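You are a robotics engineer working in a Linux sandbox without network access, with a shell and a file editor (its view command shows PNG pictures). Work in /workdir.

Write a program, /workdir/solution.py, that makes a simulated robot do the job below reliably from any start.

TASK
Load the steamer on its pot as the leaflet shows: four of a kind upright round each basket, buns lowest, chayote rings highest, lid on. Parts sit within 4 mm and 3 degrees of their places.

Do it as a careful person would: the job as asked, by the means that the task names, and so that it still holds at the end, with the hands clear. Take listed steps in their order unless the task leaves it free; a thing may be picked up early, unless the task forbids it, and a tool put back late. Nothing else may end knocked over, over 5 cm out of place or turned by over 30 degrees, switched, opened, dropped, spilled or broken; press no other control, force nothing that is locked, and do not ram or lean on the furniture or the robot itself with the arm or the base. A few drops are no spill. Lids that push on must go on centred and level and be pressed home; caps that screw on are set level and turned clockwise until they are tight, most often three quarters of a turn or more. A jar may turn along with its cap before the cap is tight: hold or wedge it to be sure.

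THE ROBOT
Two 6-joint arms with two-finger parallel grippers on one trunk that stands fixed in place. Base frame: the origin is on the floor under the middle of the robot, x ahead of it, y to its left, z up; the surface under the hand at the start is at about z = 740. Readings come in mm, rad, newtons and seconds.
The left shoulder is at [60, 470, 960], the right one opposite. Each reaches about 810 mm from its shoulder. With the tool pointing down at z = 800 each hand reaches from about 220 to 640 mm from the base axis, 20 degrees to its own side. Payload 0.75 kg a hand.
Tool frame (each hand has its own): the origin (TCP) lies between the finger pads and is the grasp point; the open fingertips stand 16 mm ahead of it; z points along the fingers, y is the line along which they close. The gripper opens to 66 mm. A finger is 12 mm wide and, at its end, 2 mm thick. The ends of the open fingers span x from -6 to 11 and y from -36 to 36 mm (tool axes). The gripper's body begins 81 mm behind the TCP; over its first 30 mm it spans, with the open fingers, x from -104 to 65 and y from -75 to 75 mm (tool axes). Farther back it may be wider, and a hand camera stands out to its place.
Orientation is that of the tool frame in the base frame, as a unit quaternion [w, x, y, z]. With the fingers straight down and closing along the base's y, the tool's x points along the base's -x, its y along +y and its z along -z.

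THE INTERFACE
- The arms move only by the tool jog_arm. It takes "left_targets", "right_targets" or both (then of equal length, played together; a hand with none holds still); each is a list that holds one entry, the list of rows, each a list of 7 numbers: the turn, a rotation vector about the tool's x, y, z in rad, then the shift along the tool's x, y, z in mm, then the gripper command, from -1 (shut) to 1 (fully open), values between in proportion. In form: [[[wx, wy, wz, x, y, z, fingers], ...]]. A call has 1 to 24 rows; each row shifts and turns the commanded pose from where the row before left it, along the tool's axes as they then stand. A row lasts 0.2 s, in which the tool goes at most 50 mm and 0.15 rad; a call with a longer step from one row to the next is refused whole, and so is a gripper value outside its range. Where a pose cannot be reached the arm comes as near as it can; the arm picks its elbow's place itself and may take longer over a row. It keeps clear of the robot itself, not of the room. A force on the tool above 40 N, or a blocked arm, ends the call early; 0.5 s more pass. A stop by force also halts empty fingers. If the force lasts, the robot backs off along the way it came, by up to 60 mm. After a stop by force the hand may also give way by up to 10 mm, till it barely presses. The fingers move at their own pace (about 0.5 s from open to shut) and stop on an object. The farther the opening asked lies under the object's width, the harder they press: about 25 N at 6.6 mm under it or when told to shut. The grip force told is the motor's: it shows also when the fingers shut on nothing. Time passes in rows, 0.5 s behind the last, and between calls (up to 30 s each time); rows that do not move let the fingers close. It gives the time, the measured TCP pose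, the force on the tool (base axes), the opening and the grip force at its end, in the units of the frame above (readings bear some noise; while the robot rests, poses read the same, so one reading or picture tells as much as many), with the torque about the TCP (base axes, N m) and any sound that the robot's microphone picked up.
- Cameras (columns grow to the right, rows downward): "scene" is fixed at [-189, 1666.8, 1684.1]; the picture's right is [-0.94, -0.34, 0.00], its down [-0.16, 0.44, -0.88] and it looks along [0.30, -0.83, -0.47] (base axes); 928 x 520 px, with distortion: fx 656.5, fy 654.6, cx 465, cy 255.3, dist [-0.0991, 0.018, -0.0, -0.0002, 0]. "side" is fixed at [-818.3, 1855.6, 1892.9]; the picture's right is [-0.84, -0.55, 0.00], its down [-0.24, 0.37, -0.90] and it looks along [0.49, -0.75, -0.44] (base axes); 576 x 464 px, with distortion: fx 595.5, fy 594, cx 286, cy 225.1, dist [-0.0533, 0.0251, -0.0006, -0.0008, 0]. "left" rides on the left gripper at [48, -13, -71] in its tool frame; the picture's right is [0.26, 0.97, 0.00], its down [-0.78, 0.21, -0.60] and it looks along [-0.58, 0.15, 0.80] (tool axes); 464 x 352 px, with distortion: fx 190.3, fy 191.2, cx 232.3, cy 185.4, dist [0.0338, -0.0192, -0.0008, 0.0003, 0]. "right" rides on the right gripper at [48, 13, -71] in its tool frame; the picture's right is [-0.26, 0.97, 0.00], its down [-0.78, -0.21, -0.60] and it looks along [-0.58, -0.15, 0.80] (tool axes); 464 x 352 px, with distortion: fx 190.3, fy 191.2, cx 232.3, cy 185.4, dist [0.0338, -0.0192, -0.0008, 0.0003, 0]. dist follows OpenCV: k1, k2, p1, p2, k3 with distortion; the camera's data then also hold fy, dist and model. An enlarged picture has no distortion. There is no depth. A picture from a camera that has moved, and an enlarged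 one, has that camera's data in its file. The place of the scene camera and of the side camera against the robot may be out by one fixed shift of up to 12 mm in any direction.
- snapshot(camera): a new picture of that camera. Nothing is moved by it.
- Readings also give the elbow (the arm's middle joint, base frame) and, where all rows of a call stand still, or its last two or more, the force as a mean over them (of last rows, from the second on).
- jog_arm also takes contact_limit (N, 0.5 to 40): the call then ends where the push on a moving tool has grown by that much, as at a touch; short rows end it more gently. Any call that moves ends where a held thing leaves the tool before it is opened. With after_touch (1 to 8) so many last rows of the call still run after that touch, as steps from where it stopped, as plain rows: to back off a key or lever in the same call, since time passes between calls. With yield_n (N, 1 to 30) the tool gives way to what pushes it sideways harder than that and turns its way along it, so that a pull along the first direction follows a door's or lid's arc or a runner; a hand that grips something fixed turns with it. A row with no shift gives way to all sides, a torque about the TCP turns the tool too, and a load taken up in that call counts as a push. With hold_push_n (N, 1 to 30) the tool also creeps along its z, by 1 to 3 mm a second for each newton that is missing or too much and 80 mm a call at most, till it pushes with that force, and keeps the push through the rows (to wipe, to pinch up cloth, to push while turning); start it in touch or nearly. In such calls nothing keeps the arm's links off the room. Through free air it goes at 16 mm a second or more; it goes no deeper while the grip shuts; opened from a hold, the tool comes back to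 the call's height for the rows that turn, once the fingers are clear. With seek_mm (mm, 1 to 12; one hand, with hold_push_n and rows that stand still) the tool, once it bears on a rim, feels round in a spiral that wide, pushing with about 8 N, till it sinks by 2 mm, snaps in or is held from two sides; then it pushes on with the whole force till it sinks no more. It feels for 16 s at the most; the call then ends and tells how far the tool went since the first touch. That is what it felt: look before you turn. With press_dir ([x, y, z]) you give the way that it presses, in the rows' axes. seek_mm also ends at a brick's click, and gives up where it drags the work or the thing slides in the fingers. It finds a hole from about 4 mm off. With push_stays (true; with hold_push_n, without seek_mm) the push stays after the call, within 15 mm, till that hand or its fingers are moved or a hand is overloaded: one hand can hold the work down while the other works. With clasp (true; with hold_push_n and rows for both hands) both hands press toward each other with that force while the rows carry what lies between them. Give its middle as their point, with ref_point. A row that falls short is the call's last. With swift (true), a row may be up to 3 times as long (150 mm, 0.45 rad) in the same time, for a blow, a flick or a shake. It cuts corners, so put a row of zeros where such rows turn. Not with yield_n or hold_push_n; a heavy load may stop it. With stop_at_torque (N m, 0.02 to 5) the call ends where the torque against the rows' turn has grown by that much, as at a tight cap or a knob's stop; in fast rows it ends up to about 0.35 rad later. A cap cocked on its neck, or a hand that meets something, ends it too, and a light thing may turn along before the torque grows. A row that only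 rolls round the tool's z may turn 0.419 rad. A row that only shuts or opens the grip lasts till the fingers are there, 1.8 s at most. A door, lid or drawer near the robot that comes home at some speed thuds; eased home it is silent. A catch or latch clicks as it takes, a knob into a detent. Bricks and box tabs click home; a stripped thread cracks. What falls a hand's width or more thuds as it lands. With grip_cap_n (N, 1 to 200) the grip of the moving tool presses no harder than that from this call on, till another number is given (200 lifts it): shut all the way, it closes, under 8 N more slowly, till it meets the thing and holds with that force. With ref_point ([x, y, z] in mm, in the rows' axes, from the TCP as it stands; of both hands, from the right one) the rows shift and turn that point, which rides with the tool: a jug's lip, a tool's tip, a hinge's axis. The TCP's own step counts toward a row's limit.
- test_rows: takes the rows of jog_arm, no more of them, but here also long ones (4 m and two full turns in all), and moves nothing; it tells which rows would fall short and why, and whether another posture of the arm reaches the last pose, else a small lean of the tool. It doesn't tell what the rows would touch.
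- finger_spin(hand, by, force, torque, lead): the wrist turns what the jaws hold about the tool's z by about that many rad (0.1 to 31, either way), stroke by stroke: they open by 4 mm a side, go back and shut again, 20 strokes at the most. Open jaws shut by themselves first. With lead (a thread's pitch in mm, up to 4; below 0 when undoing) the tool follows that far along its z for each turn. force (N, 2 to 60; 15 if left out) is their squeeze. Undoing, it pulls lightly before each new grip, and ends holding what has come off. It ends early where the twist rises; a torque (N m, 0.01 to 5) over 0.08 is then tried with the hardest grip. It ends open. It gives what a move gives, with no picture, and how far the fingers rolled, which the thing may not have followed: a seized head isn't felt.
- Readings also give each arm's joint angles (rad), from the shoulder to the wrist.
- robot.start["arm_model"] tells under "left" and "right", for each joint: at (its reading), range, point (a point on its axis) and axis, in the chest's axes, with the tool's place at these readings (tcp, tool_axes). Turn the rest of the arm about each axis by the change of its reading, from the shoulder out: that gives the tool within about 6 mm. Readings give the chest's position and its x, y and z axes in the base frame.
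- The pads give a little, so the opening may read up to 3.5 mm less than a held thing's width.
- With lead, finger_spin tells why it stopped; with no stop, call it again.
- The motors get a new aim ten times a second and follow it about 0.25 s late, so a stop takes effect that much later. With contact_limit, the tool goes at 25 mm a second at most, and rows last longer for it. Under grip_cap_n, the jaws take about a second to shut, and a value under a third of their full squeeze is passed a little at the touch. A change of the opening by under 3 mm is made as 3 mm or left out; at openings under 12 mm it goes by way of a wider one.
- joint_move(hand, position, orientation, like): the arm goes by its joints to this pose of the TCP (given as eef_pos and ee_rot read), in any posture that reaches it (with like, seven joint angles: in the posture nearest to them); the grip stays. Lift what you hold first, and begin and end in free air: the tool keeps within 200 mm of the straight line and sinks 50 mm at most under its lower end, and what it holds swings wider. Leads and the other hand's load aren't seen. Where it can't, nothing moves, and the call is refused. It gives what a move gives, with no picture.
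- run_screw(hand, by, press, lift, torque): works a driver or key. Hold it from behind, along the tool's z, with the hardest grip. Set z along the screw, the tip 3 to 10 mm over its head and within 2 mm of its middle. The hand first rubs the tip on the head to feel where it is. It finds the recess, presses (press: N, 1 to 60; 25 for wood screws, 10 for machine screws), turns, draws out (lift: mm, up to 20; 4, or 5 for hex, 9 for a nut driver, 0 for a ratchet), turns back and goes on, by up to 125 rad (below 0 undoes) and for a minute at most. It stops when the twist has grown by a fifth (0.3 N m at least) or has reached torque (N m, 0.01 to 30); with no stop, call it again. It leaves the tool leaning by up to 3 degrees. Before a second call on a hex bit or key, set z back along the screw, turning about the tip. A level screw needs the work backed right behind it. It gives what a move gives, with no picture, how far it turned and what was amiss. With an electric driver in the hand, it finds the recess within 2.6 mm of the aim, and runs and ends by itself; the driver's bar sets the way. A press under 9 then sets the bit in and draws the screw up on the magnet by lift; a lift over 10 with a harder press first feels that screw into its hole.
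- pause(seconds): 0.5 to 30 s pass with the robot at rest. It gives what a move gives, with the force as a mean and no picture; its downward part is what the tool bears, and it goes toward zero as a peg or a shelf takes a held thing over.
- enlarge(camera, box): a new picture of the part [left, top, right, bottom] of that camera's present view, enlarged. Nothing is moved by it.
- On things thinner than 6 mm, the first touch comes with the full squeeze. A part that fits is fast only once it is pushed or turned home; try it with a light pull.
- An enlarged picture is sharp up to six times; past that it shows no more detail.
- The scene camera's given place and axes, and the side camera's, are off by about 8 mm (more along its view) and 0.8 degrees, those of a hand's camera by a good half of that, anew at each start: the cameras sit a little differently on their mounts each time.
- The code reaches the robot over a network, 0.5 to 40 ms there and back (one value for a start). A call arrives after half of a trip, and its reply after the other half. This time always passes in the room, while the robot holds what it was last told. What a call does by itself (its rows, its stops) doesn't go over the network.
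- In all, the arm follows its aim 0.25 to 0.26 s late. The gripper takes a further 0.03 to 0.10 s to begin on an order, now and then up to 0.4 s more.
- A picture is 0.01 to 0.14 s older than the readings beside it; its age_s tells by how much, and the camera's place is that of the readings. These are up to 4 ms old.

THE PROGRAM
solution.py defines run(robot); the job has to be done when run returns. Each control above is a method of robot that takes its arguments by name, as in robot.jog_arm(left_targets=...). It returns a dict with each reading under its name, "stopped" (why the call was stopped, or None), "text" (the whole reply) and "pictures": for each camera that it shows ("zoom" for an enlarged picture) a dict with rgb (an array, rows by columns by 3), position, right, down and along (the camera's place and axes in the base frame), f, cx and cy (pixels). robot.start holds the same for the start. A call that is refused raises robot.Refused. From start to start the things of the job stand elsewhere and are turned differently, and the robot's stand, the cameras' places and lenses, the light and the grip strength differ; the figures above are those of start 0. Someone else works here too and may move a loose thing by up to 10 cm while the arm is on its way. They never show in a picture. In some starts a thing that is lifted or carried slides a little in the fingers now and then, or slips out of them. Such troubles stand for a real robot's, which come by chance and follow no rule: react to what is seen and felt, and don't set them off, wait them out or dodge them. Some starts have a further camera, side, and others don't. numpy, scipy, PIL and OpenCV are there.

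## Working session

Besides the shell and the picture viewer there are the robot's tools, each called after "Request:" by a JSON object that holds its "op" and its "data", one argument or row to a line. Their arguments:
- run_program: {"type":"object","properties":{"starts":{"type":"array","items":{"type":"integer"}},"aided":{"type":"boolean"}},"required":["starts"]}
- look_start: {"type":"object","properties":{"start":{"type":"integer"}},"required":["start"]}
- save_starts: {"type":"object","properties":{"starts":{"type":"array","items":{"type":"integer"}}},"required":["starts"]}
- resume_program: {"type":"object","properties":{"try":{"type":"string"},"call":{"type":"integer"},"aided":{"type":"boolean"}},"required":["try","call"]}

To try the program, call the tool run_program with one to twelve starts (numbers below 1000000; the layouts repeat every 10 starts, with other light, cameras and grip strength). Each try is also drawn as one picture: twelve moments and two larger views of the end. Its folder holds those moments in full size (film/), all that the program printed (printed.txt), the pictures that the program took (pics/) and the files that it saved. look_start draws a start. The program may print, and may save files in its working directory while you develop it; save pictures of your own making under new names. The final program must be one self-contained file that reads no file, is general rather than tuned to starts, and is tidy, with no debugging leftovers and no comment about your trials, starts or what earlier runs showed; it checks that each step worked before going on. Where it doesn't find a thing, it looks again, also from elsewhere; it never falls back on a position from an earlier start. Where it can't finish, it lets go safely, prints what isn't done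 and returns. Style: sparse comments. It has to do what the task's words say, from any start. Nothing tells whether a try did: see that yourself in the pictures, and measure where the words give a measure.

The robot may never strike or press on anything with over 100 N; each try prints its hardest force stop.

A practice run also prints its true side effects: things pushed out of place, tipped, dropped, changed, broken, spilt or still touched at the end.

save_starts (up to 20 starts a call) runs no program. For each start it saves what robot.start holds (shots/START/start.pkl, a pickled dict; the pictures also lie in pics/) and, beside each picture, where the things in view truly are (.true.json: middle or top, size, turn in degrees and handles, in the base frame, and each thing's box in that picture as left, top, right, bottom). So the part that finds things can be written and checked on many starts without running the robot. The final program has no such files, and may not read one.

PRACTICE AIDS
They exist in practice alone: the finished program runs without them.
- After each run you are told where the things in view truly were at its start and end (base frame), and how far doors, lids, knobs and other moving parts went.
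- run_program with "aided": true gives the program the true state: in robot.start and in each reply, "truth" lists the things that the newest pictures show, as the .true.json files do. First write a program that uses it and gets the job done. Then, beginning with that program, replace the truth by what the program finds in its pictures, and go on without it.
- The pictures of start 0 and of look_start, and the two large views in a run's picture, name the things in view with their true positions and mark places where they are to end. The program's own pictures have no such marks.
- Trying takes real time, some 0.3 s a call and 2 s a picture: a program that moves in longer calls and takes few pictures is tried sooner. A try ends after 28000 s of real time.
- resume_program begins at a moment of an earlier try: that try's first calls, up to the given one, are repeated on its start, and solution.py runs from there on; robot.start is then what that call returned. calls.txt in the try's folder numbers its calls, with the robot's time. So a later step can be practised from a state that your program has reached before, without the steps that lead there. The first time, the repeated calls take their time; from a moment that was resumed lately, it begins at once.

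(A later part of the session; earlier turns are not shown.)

```bash
cd /workdir && cat src/c_a_ware.py src/c_b_food.py src/d_calib.py
```

```text
# ---------------------------------------------------------------- pot, baskets and lid

@dataclass(eq=False)
class Thing:
    """Pot, basket and lid are placed by the middle of their top, food by the middle of its body."""
    kind: str
    at: np.ndarray
    axes: np.ndarray

    @property
    def yaw(self):
        return bearing(self.axes[:, 0])

    @property
    def tilt(self):
        return tilt_of(self.axes[:, 2])

    def hull(self):
        """Points round the thing."""
        axis = self.axes[:, 2]
        if self.kind in FOODS:
            return np.concatenate([circle(self.at + z * axis, r, 8, axis) for r, z in FOODS[self.kind].profile[[0, 2, -2, -1]]])
        depth = {'pot': POT_RIM - TABLE, 'basket': BASKET_HEIGHT, 'lid': LID_PITCH + 8}[self.kind]
        return np.concatenate([circle(self.at - z * axis, 77, 16, axis) for z in (0, depth)])


def tipped(axis):
    """The shortest turn that takes the vertical to an axis."""
    return turn(unit(np.cross(UP, axis) + [1e-9, 0, 0]) * tilt_of(axis))


def slats(view, at, axis):
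    """Axes whose x lies across the slats of a basket, and the slats' contrast."""
    step, size, axes = 1.5, 1024, tipped(axis)
    flat = square(60, step)
    points = at - BASKET_DEPTH * axis + flat @ axes[:, :2].T
    ways = points - view.at
    mouth = view.at + ways * ((at - view.at) @ axis / (ways @ axis))[..., None]
    seen = view.sees(points) & (norm(flat) < 60) & (norm(mouth - at) < 66)
    if seen.sum() < 500:
        return axes, 0.0
    shade = np.log(sample(view.rgb[..., 1], view.project(points)) + 10)
    shade = (shade - blur_within(shade, seen, 5)) * blur(seen, 1.5) * seen
    waves = np.stack(np.meshgrid(*[np.fft.fftfreq(size, step)] * 2, indexing='ij'), -1)
    power = np.abs(np.fft.fft2(shade, (size, size))) ** 2 * (np.abs(norm(waves) * SLAT_PITCH - 1) < 0.15)
    peak = waves.reshape(-1, 2)[power.argmax()]
    weights = (power - 0.6 * power.max()).clip(0) * (norm(waves - peak) < 0.2 / SLAT_PITCH)
    return axes @ about(2, bearing(np.tensordot(weights, waves))), np.sqrt(power.max()) / seen.sum()


def handle_yaw(views, at):
    """Heading of the line through the pot's two handles, and how well they stand out."""
    bars = [(x, side * 22, 0, 1) for x in (84, 88, 92, 96) for side in (-1, 1)] + [(102.5, y, 1, 0) for y in (-12, -4, 4, 12)]
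    bars = np.array(bars + [(-x, y, dx, dy) for x, y, dx, dy in bars])
    flat = bars[:, :2] + np.array([0, -7.5, 7.5])[:, None, None] * bars[:, 2:]
    angles = degrees(0, 179.75, 0.25)
    points = at - 17 * UP + np.einsum('aij,knj->akni', about(2, angles)[:, :, :2], flat)
    scores, counts = np.zeros(len(angles)), np.zeros(len(angles))
    for view in views:
        ways = unit(view.at - points)
        seen = view.sees(points) & (norm(points + ways * (17 / ways[..., 2:]) - at) > 78)
        shade = sample(view.light, view.project(points))
        scores += (np.clip(shade[:, 1:].min(1) - shade[:, 0], -0.1, 1.0) * seen.all(1)).sum(1)
        counts += seen.all(1).sum(1)
    scores /= np.maximum(counts, counts.max() / 2 + 1)
    offsets = wrap(angles - angles[scores.argmax()], np.pi)
    weights = (scores - 0.7 * scores.max()).clip(0) * (np.abs(offsets) < 0.1) + 1e-12
    return angles[scores.argmax()] + np.average(offsets, weights=weights), scores.max()


def weave(view, at, axes):
    """The lid's pose up to whole squares of its weave, and the weave's contrast."""
    flat, middle = square(64, 1.5), at - 2 * axes[:, 2]
    points = middle + flat @ axes[:, :2].T
    seen = view.sees(points) & (norm(flat) < 64) & (norm(flat) > 12)
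    if seen.sum() < 800:
        return at, axes, 0.0
    shade = np.log(sample(view.rgb[..., 2], view.project(points)) + 10)
    shade = (blur_within(shade, seen, 1.2) - blur_within(shade, seen, 2.5)).clip(-0.1, 0.1)[seen]
    rays = points[seen] - view.at
    radii = norm(flat[seen] - flat[seen].mean(0))

    def frame(x):
        return view.at + (middle - view.at) * (1 + x[3]), axes @ turn([x[0], x[1], 0]) @ about(2, x[2])

    def waves(x, reach):
        origin, turned = frame(x)
        spots = (view.at - origin + rays * ((origin - view.at) @ turned[:, 2] / (rays @ turned[:, 2]))[:, None]) @ turned[:, :2]
        weights = np.exp(-(radii / reach) ** 2)
        return (weights * shade) @ np.exp(1j * np.pi * spots @ [[1, 1], [1, -1]] / WEAVE_PITCH) / weights.sum()

    def fading(x, reach):
        return -np.sqrt(np.abs(waves(x, reach)).prod())

    x = min(itertools.product([0], [0], degrees(-45, 42, 3), (-0.05, 0, 0.05)), key=lambda x: fading(x, 30))
    for reach in (30, 90):
        options = {'initial_simplex': x + 0.02 * np.eye(5, 4), 'xatol': 5e-4, 'fatol': 1e-4}
        x = minimize(fading, x, args=(reach,), method='Nelder-Mead', options=options).x
    origin, turned = frame(x)
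    shift = np.angle(waves(x, 90) * [-1, 1]) @ [[1, 1], [1, -1]] * WEAVE_PITCH / (2 * np.pi)
    return origin + turned @ np.r_[shift, 2], turned, -fading(x, 90) / shade.std()


def lid_in(view, near):
    at, axes = near.at, near.axes
    for _ in range(2):
        at, axes, contrast = weave(view, at, axes)
        cells = square(2, 1).reshape(-1, 2)
        middles = at + WEAVE_PITCH * cells @ axes[:, :2].T
        rings = [middles[:, None] + circle(np.zeros(3), radius, 60, axes[:, 2]) for radius in (73, 77)]
        seen = view.sees(rings[0]) & view.sees(rings[1])
        steps = norm(sample(view.rgb, view.project(rings[0])) - sample(view.rgb, view.project(rings[1])))
        edges = (np.minimum(steps, 70) * seen).sum(1) / (seen.sum(1) + 5)
        at, axes = middles[edges.argmax()], axes @ about(2, cells[edges.argmax()].sum() % 2 * np.pi / 2)
    if contrast > 0.25 and edges.max() > 15:
        return Thing('lid', at, axes @ about(2, np.pi * (axes[:, 0] @ near.axes[:, 0] < 0)))


def rim_in(view, near, loose, least):
    band, axis = POT_BAND if near.kind == 'pot' else BASKET_BAND, near.axes[:, 2]
    shifts = square(15, 1.5).reshape(-1, 2) @ near.axes[:, :2].T
    rings = [shifts[:, None] + circle(near.at, radius, 60, axis) for radius in (band[0] + 2, np.mean(band), band[1] - 2)]
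    outside, top, inside = (sample(view.rgb, view.project(ring)) for ring in rings)
    seen = view.sees(rings[0]) & view.sees(rings[2])
    edges = np.sqrt(np.minimum(norm(top - outside), 70) * np.minimum(norm(top - inside) + 10, 70))
    shift = shifts[((edges * seen).sum(1) / (seen.sum(1) + 5) - 0.03 * norm(shifts) ** 2).argmax()]
    fit = fit_rim([view], near.at + shift, band, loose, (4, 3, 2, 1.5), axis)
    if fit and fit[2][0].share > 0.7 and len(fit[2][0].rays) > least and norm(fit[0] - near.at) < 28:
        at, axis, _ = fit
        axes = tipped(axis) @ tipped(near.axes[:, 2]).T @ near.axes
        if near.kind == 'basket':
            across, contrast = slats(view, at, axis)
            if contrast > 0.03:
                axes = across @ about(2, np.pi * (across[:, 0] @ axes[:, 0] < 0))
        return Thing(near.kind, at, axes)


def ware_in(view, near, loose=(10, 10, 10, 0.05, 0.05), least=35):
    """The pot, a basket or the lid, measured near where it is thought to be."""
    return lid_in(view, near) if near.kind == 'lid' else rim_in(view, near, loose, least)


def baskets_in(view, centre, half):
    found = []
    for sighting in find_rims(view, BASKET_BAND, centre, half, 0):
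        axes, contrast = slats(view, sighting.centre, sighting.axis)
        if contrast > 0.035 and view.steepness(sighting.centre) > 0.55:
            found.append((Thing('basket', sighting.centre, axes), sighting))
    return found


def lids_in(view, centre, half):
    points, pixels, seen = view.plan_view(centre, half, 3.0)
    bamboo = sample(view.bamboo().astype(np.float32), pixels) * seen
    cover = [cv2.filter2D(bamboo, -1, disc(*radii, 3), borderType=cv2.BORDER_CONSTANT) for radii in ((0, 72), (81, 93))]
    guesses = [points[i, j] for i, j in peaks(cover[0] - 0.7 * cover[1], 0.45, 35) if view.steepness(points[i, j]) > 0.6]
    return [lid for lid in (lid_in(view, Thing('lid', at, np.eye(3))) for at in guesses) if lid]


# ---------------------------------------------------------------- food

@dataclass
class Food:
    """Measures of one kind; profile holds (radius, height) pairs, heights counted from its middle."""
    profile: np.ndarray
    width: float
    grip: float
    rough: float
    dot: float = 0.0

    @property
    def foot(self):
        return -self.profile[0, 1]

    def extent(self, rise):
        """How far the body reaches along directions with this part along its axis."""
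        return (np.sqrt(1 - rise.clip(-1, 1)[..., None] ** 2) * self.profile[:, 0] + rise[..., None] * self.profile[:, 1]).max(-1)


FOODS = {
    'bun': Food(np.array([[9, -15], [14.5, -12.5], [17, -9], [17.5, -4], [16.9, 1], [14.7, 6], [4.5, 15]]), 34.0, -4.0, 1.6),
    'dumpling': Food(np.array([[11, -16], [14.2, -13], [15.8, 11], [4, 16]]), 30.0, 6.0, 2.3, 15.3),
    'chayote': Food(np.array([[15.5, -13.3], [17.1, -11], [17.3, 9.5], [2.5, 13.5]]), 33.0, 4.0, 1.9, 13.7),
}


def ramp(value, low, high):
    return np.clip((value - low) / (high - low), 0, 1)


def colour_maps(view, kind, pixels):
    """A map that is high on this kind of food, and one that is high on the filling."""
    red, yellow, rgb = sample(view.redness, pixels), sample(view.yellowness, pixels), sample(view.rgb, pixels)
    if kind == 'bun':
        return 1.6 * np.log(rgb[..., 2] + 10) - ramp(np.abs(red) + yellow, 0.15, 0.45), 0 * red
    filling = ramp(red - yellow, 0.08, 0.18) * ramp(red, 0.08, 0.16)
    if kind == 'chayote':
        return ramp(-red, -0.04, 0.05) * ramp(yellow, 0.08, 0.2), filling
    return ramp(yellow - 1.8 * red, 0.12, 0.36) * ramp(red, -0.06, 0.0), filling


def spot_food(view, centre, half, front=0.0):
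    """Rough places of the food in a level square, on a table that begins at x = front."""
    points, pixels, seen = view.plan_view(centre, half, 2.0)
    whole = cv2.filter2D(seen.astype(np.float32), -1, disc(0, 20, 2)) > 0.97
    whole &= points[..., 0] > front - 10
    seen &= view.on_plane(pixels, TABLE)[..., 0] > front + 4
    ring = np.round(circle(np.zeros(3), 16, 12)[:, :2]).astype(int)
    found = []
    for kind in FOODS:
        body, filling = colour_maps(view, kind, pixels)
        inside = cv2.filter2D(body, -1, disc(0, 12 if kind == 'bun' else 18, 2))
        around = np.sort([np.roll(np.where(seen, blur(body, 1.5), np.median(body[seen]) if seen.any() else 0), shift, (0, 1))
                          for shift in ring], 0)[-4]
        score = (inside - around) * whole
        if kind == 'bun':
            colour = cv2.filter2D(sample(np.abs(view.redness) + np.abs(view.yellowness), pixels), -1, disc(0, 10, 2))
            score *= 0.45 * (colour < 0.24)
        else:
            score += 0.6 * np.minimum(cv2.filter2D(filling, -1, disc(0, 18, 2)), score.clip(0))
        found += [(score[i, j], Thing(kind, points[i, j], np.eye(3))) for i, j in peaks(score, 0.25, 13)]
    found.sort(key=lambda pair: -pair[0])
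    return [thing for k, (_, thing) in enumerate(found) if all(norm(thing.at - other.at) > 24 for _, other in found[:k])]


@dataclass
class Outline:
    """What one view shows of a piece of food: rays to its edge, filling and dot, and the axis of its pleats."""
    view: View
    middle: np.ndarray
    rays: np.ndarray
    tried: int
    filling: np.ndarray = None
    dot: np.ndarray = None
    pleats: np.ndarray = None


def all_directions(count):
    k = np.arange(count)
    z = 1 - 2 * k / (count - 1)
    return heading(2.39996 * k) * np.sqrt(1 - z * z)[:, None] + z[:, None] * UP


def pleat_axis(shade, flat, usable):
    """The axis, in the picture's frame, of which the creases on a bun are meridians."""
    down, right = np.gradient(blur(shade, 1.3))
    (yy, xy), (_, xx) = np.gradient(down), np.gradient(right)
    bend = xx - yy + 2j * xy
    depth = (xx + yy + np.abs(bend)) / 2
    crease = (depth > 0.25) & (norm(flat) < 13.5) & usable
    weights, across = np.minimum(depth, np.abs(bend)).clip(0, 1.5)[crease], heading(np.angle(bend[crease]) / 2)
    normals = np.c_[flat[crease], np.sqrt(15 ** 2 - norm(flat[crease]) ** 2)] / 15
    across = unit(across - (across * normals).sum(1, keepdims=True) * normals)
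    axes = all_directions(800)
    rise = axes @ normals.T
    score = ((np.exp(-(axes @ across.T) ** 2 / (1.03 - rise ** 2) / 0.06) - 0.17) * weights * ramp(rise, -0.1, 0.5)).sum(1)
    return axes[score.argmax()] if score.max() > 100 else None


def outline(view, kind, near, reach):
    step, half = 0.4, 28.0 + reach
    frame, grain = tipped(unit(view.at - near)), (near - view.at) @ view.axes[:, 2] / view.focal[0]
    offsets = np.arange(-half, half + step / 2, step)
    flat = np.stack(np.meshgrid(offsets, offsets), -1)
    pixels = view.project(near + flat @ frame[:, :2].T)
    free, rgb = sample(view.free, pixels), sample(view.rgb, pixels)
    body, filling = colour_maps(view, kind, pixels)
    if kind != 'bun':
        body = np.maximum(body, cv2.dilate(filling, np.uint8(disc(0, step * round(1 + 5 * np.clip(grain, 0, 2)), step) > 0)))
        body = cv2.morphologyEx(body, cv2.MORPH_CLOSE, np.uint8(disc(0, 3.2, step) > 0))
    inside = cv2.filter2D(np.where(free > 0.99, body, body.mean()), -1, disc(0, 17, step))
    slopes = np.dstack(np.gradient(blur(body, 1.5))[::-1]) * (blur(free, 2) > 0.98)[..., None]
    slopes /= norm(slopes)[..., None] + 0.03
    band = disc(14.5, 20, step)
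    outward = unit(np.dstack(np.mgrid[:len(band), :len(band)][::-1]) - (len(band) - 1) / 2 + 1e-6)
    inside = 0.3 * inside - 3 * sum(cv2.filter2D(slopes[..., k].astype(np.float32), -1, band * outward[..., k]) for k in (0, 1))
    middle = flat.reshape(-1, 2)[np.where(norm(flat) <= reach, inside - 2e-4 * norm(flat) ** 2, -np.inf).argmax()]
    if kind != 'bun':
        white = max(np.percentile(view.rgb[..., 1], 99.7), 215)
        glare = ramp(rgb[..., 1] / white, 0.86, 0.95) * ramp(rgb[..., 1] - rgb[..., 0], -14, -4)
        body = np.max([body, glare, ramp(rgb.min(-1) / white, 0.78, 0.9)], 0)

    def ray(spot):
        return unit(near + spot @ frame[:, :2].T - view.at)

    radii, ways = np.arange(8.0, 27.0, step / 2), heading(degrees(0, 354, 6))[:, :2]
    spokes = middle + ways[:, None] * radii[:, None]
    falls = -gaussian_filter1d(sample(blur(body, 0.8), (spokes + half) / step), 2, axis=1, order=1) * 5
    best = (falls.clip(0, 0.5) * (1 + 0.04 * radii) + 0.2 * falls).argmax(1)
    rows, open_view = np.arange(len(best)), sample(free, (spokes + half) / step) > 0.99
    in_sight = open_view[:, radii < 19].all(1)
    good = in_sight & open_view[rows, np.minimum(best + 4, len(radii) - 1)] & (falls[rows, best] > 0.15)
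    bleed = (0.4 if kind == 'bun' else 0.8) * grain
    found = Outline(view, ray(middle), ray((spokes[rows, best] - bleed * ways)[good]), in_sight.sum())
    filling = filling * (norm(flat - middle) < 21) * (free > 0.99)
    area = filling.sum() * step ** 2
    if kind == 'bun':
        axis = pleat_axis(rgb[..., 2], flat - middle, free > 0.99)
        found.pleats = None if axis is None else frame @ axis
    elif area > 25:
        centre = np.tensordot(filling, flat) / filling.sum()
        found.filling = ray(centre)
        warmth = np.log((rgb[..., 0] + 10) / (rgb[..., 2] + 10))
        ring = np.sort([np.roll(blur(warmth, 1.5), shift, (0, 1)) for shift in circle(np.zeros(3), 11, 8)[:, :2].round().astype(int)], 0)
        score = (blur(warmth, 3) - ring[-2]) * (norm(flat - centre) < 7)
        if area > 130 and score.max() > 0.08:
            weights = (score - score.max() / 2).clip(0) * (norm(flat - flat.reshape(-1, 2)[score.argmax()]) < 4)
            found.dot = ray(np.tensordot(weights, flat) / weights.sum())
    return found


def fit_food(outlines, near, firm, sure):
    """The pose that best explains the outlines, and the share of their edge that it fits.

    The rows of firm weigh the shift from the piece near, and sure the turn away from its axis.
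    """
    kind, axis = near.kind, near.axes[:, 2]
    food, fans, eyes, spots = FOODS[kind], [], [], []
    for seen in outlines:
        outward = unit(seen.rays * (seen.rays @ seen.middle)[:, None] - seen.middle)
        swing = degrees(-48, 48, 8)[:, None]
        fans.append(outward[:, None] * np.cos(swing) + np.cross(seen.rays, outward)[:, None] * np.sin(swing))
        eyes.append(np.tile(seen.view.at, (len(seen.rays), 1)))
        for ray, height, weight in ((seen.filling, food.dot - 4.5, 0.7), (seen.dot, food.dot, 3.0)):
            if ray is not None:
                spots += [(normal, normal @ seen.view.at, height, weight) for normal in tipped(ray)[:, :2].T]
    fans = np.concatenate(fans)
    if len(fans) < 12:
        return None, 0.0
    levels = (fans * np.concatenate(eyes)[:, None]).sum(-1)
    fixed = [(row / norm(row), row @ near.at / norm(row), 0, norm(row)) for row in firm]
    normals, offsets, heights, weights = (np.array(column) for column in zip(*spots, *fixed))
    soft = np.arange(len(weights)) < len(spots)
    axes, centre = np.vstack([axis, all_directions(160)]), near.at
    for spread in (0.15, 0.05, 0.017, 0.0):
        reaches = levels - food.extent(np.einsum('ai,rki->ark', axes, fans))
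        goals = offsets - heights * (axes @ normals.T)
        centres = np.tile(centre, (len(axes), 1))
        for scale in (4, 2, 1, 1):
            gaps = reaches - np.einsum('ai,rki->ark', centres, fans)
            rows = np.concatenate([fans[np.arange(len(fans)), gaps.argmax(-1)], np.tile(normals, (len(axes), 1, 1))], 1)
            misses = np.c_[gaps.max(-1), goals - centres @ normals.T]
            scales = np.r_[np.full(len(fans), scale), np.where(soft, 3 * scale / weights, 1e3)]
            trust = np.r_[np.ones(len(fans)), weights ** 2] / (1 + (misses / scales) ** 2)
            weighted = np.swapaxes(rows * trust[..., None], 1, 2)
            centres = centres + np.linalg.solve(weighted @ rows, weighted @ misses[..., None])[..., 0]
        costs = (np.r_[np.ones(len(fans)), weights ** 2] * scales ** 2 * np.log1p((misses / scales) ** 2)).sum(1)
        costs += np.minimum(sure * (1 - axes @ axis), sure / 10)
        for seen in outlines:
            facing = -axes @ seen.middle
            if seen.pleats is not None:
                costs += 200 * np.minimum(1 - axes @ seen.pleats, 0.3)
            elif seen.filling is not None:
                costs += 40 * ramp(-facing, 0.2, 0.5)
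            else:
                costs += (15 if kind == 'bun' else 40) * ramp(facing, 0.1, 0.5)
        best = costs.argmin()
        centre, top = centres[best], axes[best]
        axes = unit(top + spread * np.stack(grid(*[np.arange(-2, 3)] * 2), -1) @ tipped(top)[:, :2].T)
    share = (np.abs(misses[best, :len(fans)]) < food.rough).sum() / sum(seen.tried for seen in outlines)
    return Thing(kind, centre, tipped(top)), share


def food_in(views, near, reach, firm=np.diag([0.02, 0.02, 0.8]), sure=30, least=0.62):
    """A piece of food, measured within reach of where it is thought to be."""
    piece, share = fit_food([outline(view, near.kind, near.at, reach) for view in views], near, firm, sure)
    return piece if share > least else None


def kind_of(view, piece):
    """What a measured piece is, by its colour."""
    flat = square(14, 1.0).reshape(-1, 2)
    points = piece.at + flat[norm(flat) < 14] @ tipped(unit(view.at - piece.at))[:, :2].T
    pixels = view.project(points[view.sees(points)])
    shares = {kind: colour_maps(view, kind, pixels)[0].mean() for kind in ('dumpling', 'chayote')}
    return max(shares, key=shares.get) if sum(shares.values()) + colour_maps(view, 'chayote', pixels)[1].mean() > 0.35 else 'bun'


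# ---------------------------------------------------------------- calibration

@dataclass(eq=False)
class Mark:
    """A thing that stands still and is seen in several views."""
    kind: str
    at: np.ndarray
    loose: tuple
    sightings: list = field(default_factory=list)


def enter_sighting(marks, kind, sighting, loose, gate):
    known = [mark for mark in marks if mark.kind == kind and norm(mark.at - sighting.centre) < gate]
    if not known:
        marks.append(Mark(kind, sighting.centre, loose))
    min(known or marks[-1:], key=lambda mark: norm(mark.at - sighting.centre)).sightings.append(sighting)


def finger_edges(views):
    """Finds the fingertips' outline, which alone stays sharp in the mean of several views."""
    view = views[0]
    corners = (FINGER_OUTLINE + [0, view.width / 2, 0]) * np.array([[[1, -1, 1]], [[1, 1, 1]]])
    sides = np.repeat(np.diff(corners, axis=1), 4, 1)
    points = np.repeat(corners[:, :3], 4, 1) + np.tile([0.2, 0.4, 0.6, 0.8], 3)[:, None] * sides
    ways = unit(sides) * np.array([-1, 1])[:, None, None]
    pixels, further = (view.project(view.tcp + p @ view.tool.T) for p in (points, points + ways))
    slopes = np.dstack(np.gradient(blur(np.mean([v.rgb.mean(2) for v in views], 0), 0.7))[::-1])
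    shifts, steps = np.stack(grid(*[np.arange(-12, 12.1, 0.5)] * 2), -1), np.arange(-3, 3.01, 0.1)
    found = []
    for edge, normals in zip(pixels, unit(further - pixels)[..., ::-1] * [-1, 1]):
        rises = (sample(slopes, edge + shifts[:, None]) * normals).sum(-1)
        edge = edge + shifts[np.sqrt(rises.clip(0)).sum(1).argmax()]
        rises = (sample(slopes, edge[:, None] + steps[:, None] * normals[:, None]) * normals[:, None]).sum(-1)
        rises = (rises - rises.max(1, keepdims=True) / 2).clip(0) + 1e-9
        found.append(edge + ((rises * steps).sum(1) / rises.sum(1))[:, None] * normals)
    return points, ways, unit(view.local_rays(np.array(found)))


def adjust(model, marks, fingers=None):
    """Fits the arm's errors and the marks' places to all sightings; gives the errors' covariance."""
    marks = [mark for mark in marks if mark.sightings]
    pairs = [(i, sighting) for i, mark in enumerate(marks) for sighting in mark.sightings]
    q = np.array([sighting.view.q for _, sighting in pairs])
    torques = gravity_torques(q)
    thinned = [slice(None, None, max(len(sighting.rays) // 30, 1)) for _, sighting in pairs]
    rays = np.concatenate([s.rays[part] for (_, s), part in zip(pairs, thinned)])
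    weights = np.concatenate([s.weights[part] for (_, s), part in zip(pairs, thinned)])
    which = np.concatenate([np.full(len(s.rays[part]), k) for k, ((_, s), part) in enumerate(zip(pairs, thinned))])
    owner = np.array([i for i, _ in pairs])[which]
    radius = np.array([s.radius for _, s in pairs])[which]
    rim, count = radius > 0, len(model.SPREAD)
    places, loose = np.array([mark.at for mark in marks]), np.array([mark.loose for mark in marks], float)

    def misses(x):
        model.set(x[:count])
        at, axes = model.camera(q, torques)
        ways, offsets = apply(axes[which], rays), (places + x[count:].reshape(-1, 3) * loose)[owner] - at[which]
        flat = ways[rim] * (offsets[rim, 2] / ways[rim, 2])[:, None] - offsets[rim]
        parts = [(norm(flat) - radius[rim]) * weights[rim] / 0.5,
                 (np.cross(unit(ways[~rim]), offsets[~rim]) * weights[~rim, None]).ravel()]
        if fingers:
            planes = unit(np.cross(fingers[0] - model.camera_at, fingers[1]))
            parts.append((fingers[2] @ model.camera_axes.T * planes).sum(-1).ravel() * 500)
        return np.concatenate(parts)

    x = np.r_[model.errors, np.zeros(places.size)]
    for scale in (30.0, 8.0, 3.0, 1.5, 1.5):
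        miss = misses(x)
        slopes = np.stack([(misses(x + step) - miss) / 1e-3 for step in 1e-3 * np.eye(len(x))], 1)
        trust = 1 / (1 + (miss / scale) ** 2)
        normal = slopes.T @ (slopes * trust[:, None]) + np.eye(len(x))
        x = x - np.linalg.solve(normal, slopes.T @ (trust * miss) + x)
    miss = misses(x)
    for mark, place, move in zip(marks, places, x[count:].reshape(-1, 3) * loose):
        mark.at = place + move
    return np.linalg.inv(normal)[:count, :count]


def uncertainty(model, covariance, q):
    """Standard errors of the camera's aim and of the TCP's height in a posture."""
    errors, slopes = model.errors, []
    p, R = model.pose(q)
    for step in 1e-3 * np.eye(len(errors)):
        model.set(errors + step)
        moved, turned = model.pose(q)
        slopes.append(np.r_[turn_vector(turned @ R.T)[:2], (moved - p)[2]] / 1e-3)
    model.set(errors)
    variances = np.diag(np.array(slopes).T @ covariance @ np.array(slopes))
    return np.sqrt(variances[:2].sum()), np.sqrt(variances[2])
```

```bash
cd /workdir && cat src/e_arm.py
```

```text
# ---------------------------------------------------------------- room and paths

@dataclass
class Post:
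    """An upright cylinder with its top at top[2]; hollow down to floor if it has a bore."""
    top: np.ndarray
    radius: float
    bore: float = 0.0
    floor: float = 0.0


def corner_gap(beside, above):
    return np.where((beside > 0) & (above > 0), np.hypot(beside, above), np.maximum(beside, above))


def clearance(points, posts, ground=TABLE):
    """Least distance to the posts and the ground, over the last axis of points but one."""
    x, y, z = points[..., 0], points[..., 1], points[..., 2]
    least = (z - ground).min(-1)
    for post in posts:
        r = np.hypot(x - post.top[0], y - post.top[1])
        gap = corner_gap(np.maximum(r - post.radius, post.bore - r) if post.bore else r - post.radius, z - post.top[2])
        if post.bore:
            gap = np.minimum(gap, np.where(r < post.radius, z - post.floor, np.inf))
        least = np.minimum(least, gap.min(-1))
    return least


def carried(p, R, points):
    return p[..., None, :] + points @ np.swapaxes(R, -1, -2)


def raised(q, height, back):
    """A posture with the wrist at this height over the shoulder, drawn back, and the hand turned as before."""
    _, R, _, wrist = chain(q)
    height = min(height, 340)
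    reach = min(max(norm(wrist[:2]) - back, 250), np.sqrt(585 ** 2 - height ** 2))
    new = solve_chain(reach * heading(q[0]) + height * UP + HAND * R[:, 2], R)
    new[5] = q[5] + wrap(new[5] - q[5])
    return new.clip(JOINT_LOW, JOINT_HIGH)


def polyline(corners, count):
    corners = np.array(corners)
    steps = np.linspace(0, len(corners) - 1, count * (len(corners) - 1) + 1)
    return np.stack([np.interp(steps, np.arange(len(corners)), column) for column in corners.T], -1)


# ---------------------------------------------------------------- arms

@dataclass
class Grip:
    """The hand's pose in the axes of the thing it holds; several poses along a first axis."""
    p: np.ndarray
    R: np.ndarray

    def __getitem__(self, which):
        return Grip(self.p[which], self.R[which])

    @property
    def point(self):
        """The thing's place in tool axes."""
        return -self.p @ self.R

    def hand(self, at, axes):
        return at + apply(axes, self.p), axes @ self.R


class Arm:
    """Moves one hand to true poses, making up for sag and friction in its joints."""

    def __init__(self, robot, side):
        self.robot, self.side = robot, side
        self.model = ArmModel(side, robot.start)
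        self.shoulder = SHOULDER[side]
        self.fingers = 1.0
        self.held = self.grip = self.origin = None
        self.load = np.zeros((0, 3))
        self.note(robot.start)
        self.aim, self.rows = None, 0
        self.view_of(robot.start['pictures'][side]).balance_white()

    def note(self, reply):
        signs = np.array([-1, 1, 1, -1, 1, -1]) if self.side == 'left' else 1
        q = np.array(reply[self.side + '_joint angles'])[[0, 1, 3, 4, 5, 6]] * signs
        p = chain(q)[0]
        slopes = (chain(q + 1e-4 * np.eye(6))[0] - p).T / 1e-4
        miss = reply[self.side + '_eef_pos'] - self.shoulder - p
        self.q = q + slopes.T @ np.linalg.solve(slopes @ slopes.T + 200 ** 2 * np.eye(3), miss)
        self.width = reply[self.side + '_gripper_width']
        self.reply = reply

    def pose(self):
        return self.model.pose(self.q)

    def hold(self, thing):
        """Notes where a thing sits in the hand."""
        p, R = self.pose()
        self.held, self.grip = thing, Grip((p - thing.at) @ thing.axes, thing.axes.T @ R)
        self.load = (thing.hull() - p) @ R

    def let_go(self):
        self.held, self.load = None, np.zeros((0, 3))

    def holding(self):
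        """The held thing, brought up to date with the hand's pose."""
        p, R = self.pose()
        self.held.at, self.held.axes = p + R @ self.grip.point, R @ self.grip.R.T
        return self.held

    def deck_gap(self, q):
        """Distance of the hand from the robot's deck, which the arms' feet make wider and higher."""
        p, R = chain(q)[:2]
        points = carried(p + self.shoulder, R, np.concatenate([part[::3] for part in gripper_points(56)]))
        foot = np.abs(points[..., 1]) > 370
        return corner_gap(points[..., 0] - 172 - 25 * foot, points[..., 2] - 833 - 35 * foot).min(-1)

    def reaches(self, p, R, margin=0.0):
        q = self.model.joints(p, R)
        return (joint_margin(q) > margin) & (p[..., 0].min() > 400 or self.deck_gap(q) > 14)

    def lags(self, q):
        """How far the aim has to lead the joints to move them down and to move them up."""
        t = gravity_torques(q)
        sag = (np.array([0, 1, 0, 0, 0, 0]) + np.array([0, 2.8, 3.2, 11, 8, 0]) * t) / 1000
        band = (np.array([5, 3.2, 7.5, 2, 2, 5]) + np.array([0, 1.3, 0, 0, 0, 0]) * np.abs(t)) / 1000
        return -sag - band, -sag + band

    def reset_aim(self):
        """Gives the arm a known aim where it stands; jogs only ever add to the last one."""
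        self.aim = self.q + np.mean(self.lags(self.q), 0)
        self.aim, self.rows = self.aim.clip(JOINT_LOW - 0.1, JOINT_HIGH + 0.085), 0
        p, R = chain(self.aim)[:2]
        x, y, z, w = Rotation.from_matrix(R).as_quat().tolist()
        self.note(self.robot.joint_move(hand=self.side, position=(p + self.shoulder).tolist(), orientation=[w, x, y, z],
                                        like=list(self.reply[self.side + '_joint angles'])))

    def jog(self, aims, **options):
        rows, last = [], self.aim
        for aim in np.clip(aims, JOINT_LOW - 0.15, JOINT_HIGH + 0.088):
            parts = 1
            while True:
                p, R = chain(np.linspace(last, aim, parts + 1))[:2]
                back = np.swapaxes(R[:-1], 1, 2)
                turns, shifts = turn_vector(back @ R[1:]), apply(back, np.diff(p, axis=0))
                if norm(turns).max() < 0.147 and norm(shifts).max() < 49:
                    break
                parts += 1
            rows += np.c_[turns, shifts, np.full(parts, self.fingers)].tolist()
            last = aim
        self.aim, self.rows = None, self.rows + len(rows)
        for i in range(0, len(rows), 24):
            self.note(self.robot.jog_arm(**{self.side + '_targets': [rows[i:i + 24]]}, **options))
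            if self.reply['stopped'] or 'out of reach' in self.reply['text']:
                raise Halt(f'the {self.side} arm was {self.reply["stopped"] or "out of reach"}')
        self.aim = last

    def follow(self, path):
        """Takes the joints through path, a row for each of its points."""
        if self.aim is None:
            self.reset_aim()
        low, high = self.lags(np.vstack([self.q, path]))
        play = np.clip((self.aim - self.q - low[0]) / (high[0] - low[0]), 0, 1)
        aims = []
        for i, step in enumerate(np.diff(np.vstack([self.q, path]), axis=0), 1):
            play = np.clip(play + step / 0.005, 0, 1)
            aims.append(path[i - 1] + low[i] + play * (high[i] - low[i]))
        self.jog(aims + aims[-1:])

    def glide(self, q, speed):
        """Follows close-set postures with a gentle start and stop; speed is a share of the fastest."""
        p, R = chain(q)[:2]
        turns = norm(turn_vector(np.swapaxes(R[:-1], 1, 2) @ R[1:]))
        costs = np.max([norm(np.diff(p, axis=0)) / 42, turns / 0.125, np.abs(np.diff(q, axis=0)).max(1) / 0.16], 0)
        clock = np.r_[0, np.cumsum(costs / speed + 1e-9)]
        pieces = int(np.ceil(clock[-1] / 19))
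        count = int(np.ceil(clock[-1] / pieces)) + 2
        steps = np.minimum(np.minimum(np.arange(1, count + 1), np.arange(count, 0, -1)) / 3, 1)
        for piece in range(pieces):
            times = (piece + np.cumsum(steps) / steps.sum()) * clock[-1] / pieces
            self.follow(np.stack([np.interp(times, clock, joint) for joint in q.T], -1))

    def line(self, p, R, speed=0.3):
        p0, R0 = self.pose()
        share = np.linspace(0, 1, 21)[1:, None]
        q = np.vstack([self.q, self.model.joints(p0 + share * (p - p0), R0 @ turn(share * turn_vector(R0.T @ R)))])
        if joint_margin(q[1:]).min() < -0.16 or np.abs(np.diff(q, axis=0)).max() > 0.6:
            raise Trouble(f'the {self.side} arm cannot follow its path')
        self.glide(q, speed)

    def settle(self, goal, point, across=1.2, below=1.5, above=1.5, tries=8, axes=None):
        """Nudges elbow and wrist, which stick least, until a point of the hand is at the goal.

        With axes, the hand is also turned to their yaw.
        """
        last, stuck = np.full(3, np.inf), 0
        for attempt in range(tries + 1):
            p, R = self.model.pose(self.q + np.vstack([np.zeros(6), 1e-4 * np.eye(6)]))
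            spins = np.zeros(7) if axes is None else 70 * turn_vector(R @ axes.T)[:, 2]
            misses = np.c_[goal - p - R @ point, -spins]
            miss, slack = misses[0, :3], 1 + 0.06 * attempt
            last, stuck = miss, (stuck + 1) * (miss[2] < -above and abs(miss[2] - last[2]) < 0.25)
            level = -above * slack < miss[2] < below * slack
            if level and max(norm(miss[:2]), abs(spins[0])) < across * slack or attempt == tries or stuck > 2:
                return miss
            rows, joints = ([0, 1], [3, 4]) if -0.7 * above < miss[2] < 0.7 * below else ([0, 1, 2], [2, 3, 4])
            if axes is not None:
                rows, joints = rows + [3], joints + [5]
            slopes, step = (misses[0] - misses[1:]).T / 1e-4, np.zeros(6)
            step[joints] = np.linalg.lstsq(slopes[np.ix_(rows, joints)], 0.7 * misses[0, rows], rcond=0.05)[0]
            low, high = self.lags(self.q)
            lead = self.aim - self.q
            step += 0.5 * np.where(step > 0, np.maximum(high - lead, 0), np.minimum(low - lead, 0)) * (np.abs(step) > 1e-3)
            if attempt == 0:
                step[:2] = (np.clip(lead, 0.75 * low + 0.25 * high, 0.25 * low + 0.75 * high) - lead)[:2]
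            self.jog([self.aim + step / 2, self.aim + step])

    def rise(self, height, speed=0.45):
        """Goes straight up, or as far as the arm reaches."""
        p, R = self.pose()
        heights = np.linspace(0, height, 11)
        heights = heights[np.cumprod(self.reaches(p + heights[:, None] * UP, R, -0.09)) > 0]
        if len(heights) > 1:
            self.line(p + heights[-1] * UP, R, speed)

    def lower(self, p, R, point, across=1.2, below=1.5, above=1.5):
        """Comes down to a pose, easing a point of the hand the last bit; gives that point's miss."""
        self.line(p + 6 * UP, R)
        return self.settle(p + R @ point, point, across, below, above)

    def body(self, p, R, width=None):
        """Points on the hand, its load and the forearm."""
        fingers, housing = gripper_points(self.width if width is None else width)
        _, _, elbow, wrist = chain(self.model.joints(p, R))
        forearm = self.shoulder - 35 * UP + np.stack([wrist + share * (elbow - wrist) for share in (0.2, 0.4, 0.6)], -2)
        return np.concatenate([carried(p, R, np.concatenate([fingers[::2], housing, self.load])), forearm], -2)

    def gap_to(self, points, p, R):
        """Least distance of this hand, in a pose, from some points."""
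        return norm(self.body(p, R)[..., ::5, None, :] - points[::5]).min((-1, -2))

    def travel(self, p, R, posts, speed=1.0):
        """Goes to a pose, over or round the posts."""
        if self.rows > 150:
            self.reset_aim()
        ends = np.array([self.q, self.model.joints(p, R)])
        if joint_margin(ends[1]) < -0.12:
            raise Trouble(f'the {self.side} arm cannot reach {p.round()}')
        heights = chain(ends)[3][:, 2]
        routes = [ends] + [[ends[0], *(raised(end, heights.max() + rise, back) for end in ends), ends[1]]
                           for rise, back in sorted(itertools.product((0, 40, 80, 130, 190, 260), (0, 70, 160)), key=sum)]
        routes += [[ends[0], raised(ends[0], heights[0], back), *(raised(end, heights.max() + rise, back) for end in ends),
                    raised(ends[1], heights[1], back), ends[1]] for rise in (0, 80, 190) for back in (70, 160)]
        best = (-np.inf, None)
        for route in routes:
            path = polyline(route, 20)
            poses = self.model.pose(path)
            gaps = np.minimum(clearance(self.body(*poses), posts), self.deck_gap(path))
            gone = np.r_[0, np.cumsum(norm(np.diff(poses[0], axis=0)))]
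            wanted = np.minimum(25, np.minimum(gaps[0] + 0.1 * gone, gaps[-1] + 0.1 * (gone[-1] - gone)) - 2)
            best = max(best, ((gaps - wanted).min(), path), key=lambda found: found[0])
            if best[0] >= 0:
                break
        if best[0] < -8:
            raise Trouble(f'the {self.side} arm finds no free way')
        self.glide(best[1], speed)

    def preset_fingers(self, width):
        """Sets the opening that the fingers take up during the next move."""
        self.fingers = float(np.clip(width / 33 - 1, -1, 1))

    def set_fingers(self, width, force=None):
        if self.aim is None:
            self.reset_aim()
        self.preset_fingers(width)
        self.jog([self.aim], **({'grip_cap_n': force} if force else {}))

    def view_of(self, picture):
        return View(self.model, picture, self.width)

    def look(self):
        return self.view_of(self.robot.snapshot(camera=self.side)['pictures'][self.side])

    def look_closely(self, points):
        """An enlarged picture of the part of the view that holds the points."""
        at, axes = self.model.camera(self.q)
        local = (points - at) @ axes
        pixels = local[:, :2] / np.maximum(local[:, 2:], 1.0) * self.model.lens[0] + self.model.lens[1:]
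        size = np.array(self.robot.start['pictures'][self.side]['rgb'].shape[1::-1])
        low, high = pixels.min(0).clip(0, size), pixels.max(0).clip(0, size)
        half = size / 2 * np.clip(((high - low) / size).max(), 0.22, 1)
        middle = np.clip((low + high) / 2, half, size - half)
        reply = self.robot.enlarge(camera=self.side, box=[int(edge) for edge in np.r_[middle - half, middle + half]])
        return self.view_of(reply['pictures']['zoom'])

    def viewpoints(self, target, distances, leans, posts):
        """Free poses that show the target above the fingers, with the camera's place in each."""
        spin, lean, distance = grid(degrees(-180, 165, 15), leans, distances)
        R = tool_axes(bearing(target - self.shoulder) + spin, lean)
        eye = target - distance[:, None] * (R @ LINE_OF_SIGHT)
        p = eye - R @ self.model.camera_at
        good = self.reaches(p, R, 0.05) & (p[:, 0] > 215) & (self.model.joints(p, R)[:, 4] < 1.85)
        p, R, eye = p[good], R[good], eye[good]
        free = clearance(self.body(p, R), posts) > 30
        return p[free], R[free], eye[free]

    def effort(self, p, R):
        return norm((self.model.joints(p, R) - self.q) * [2, 2, 1.5, 1, 1, 0.6])
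```

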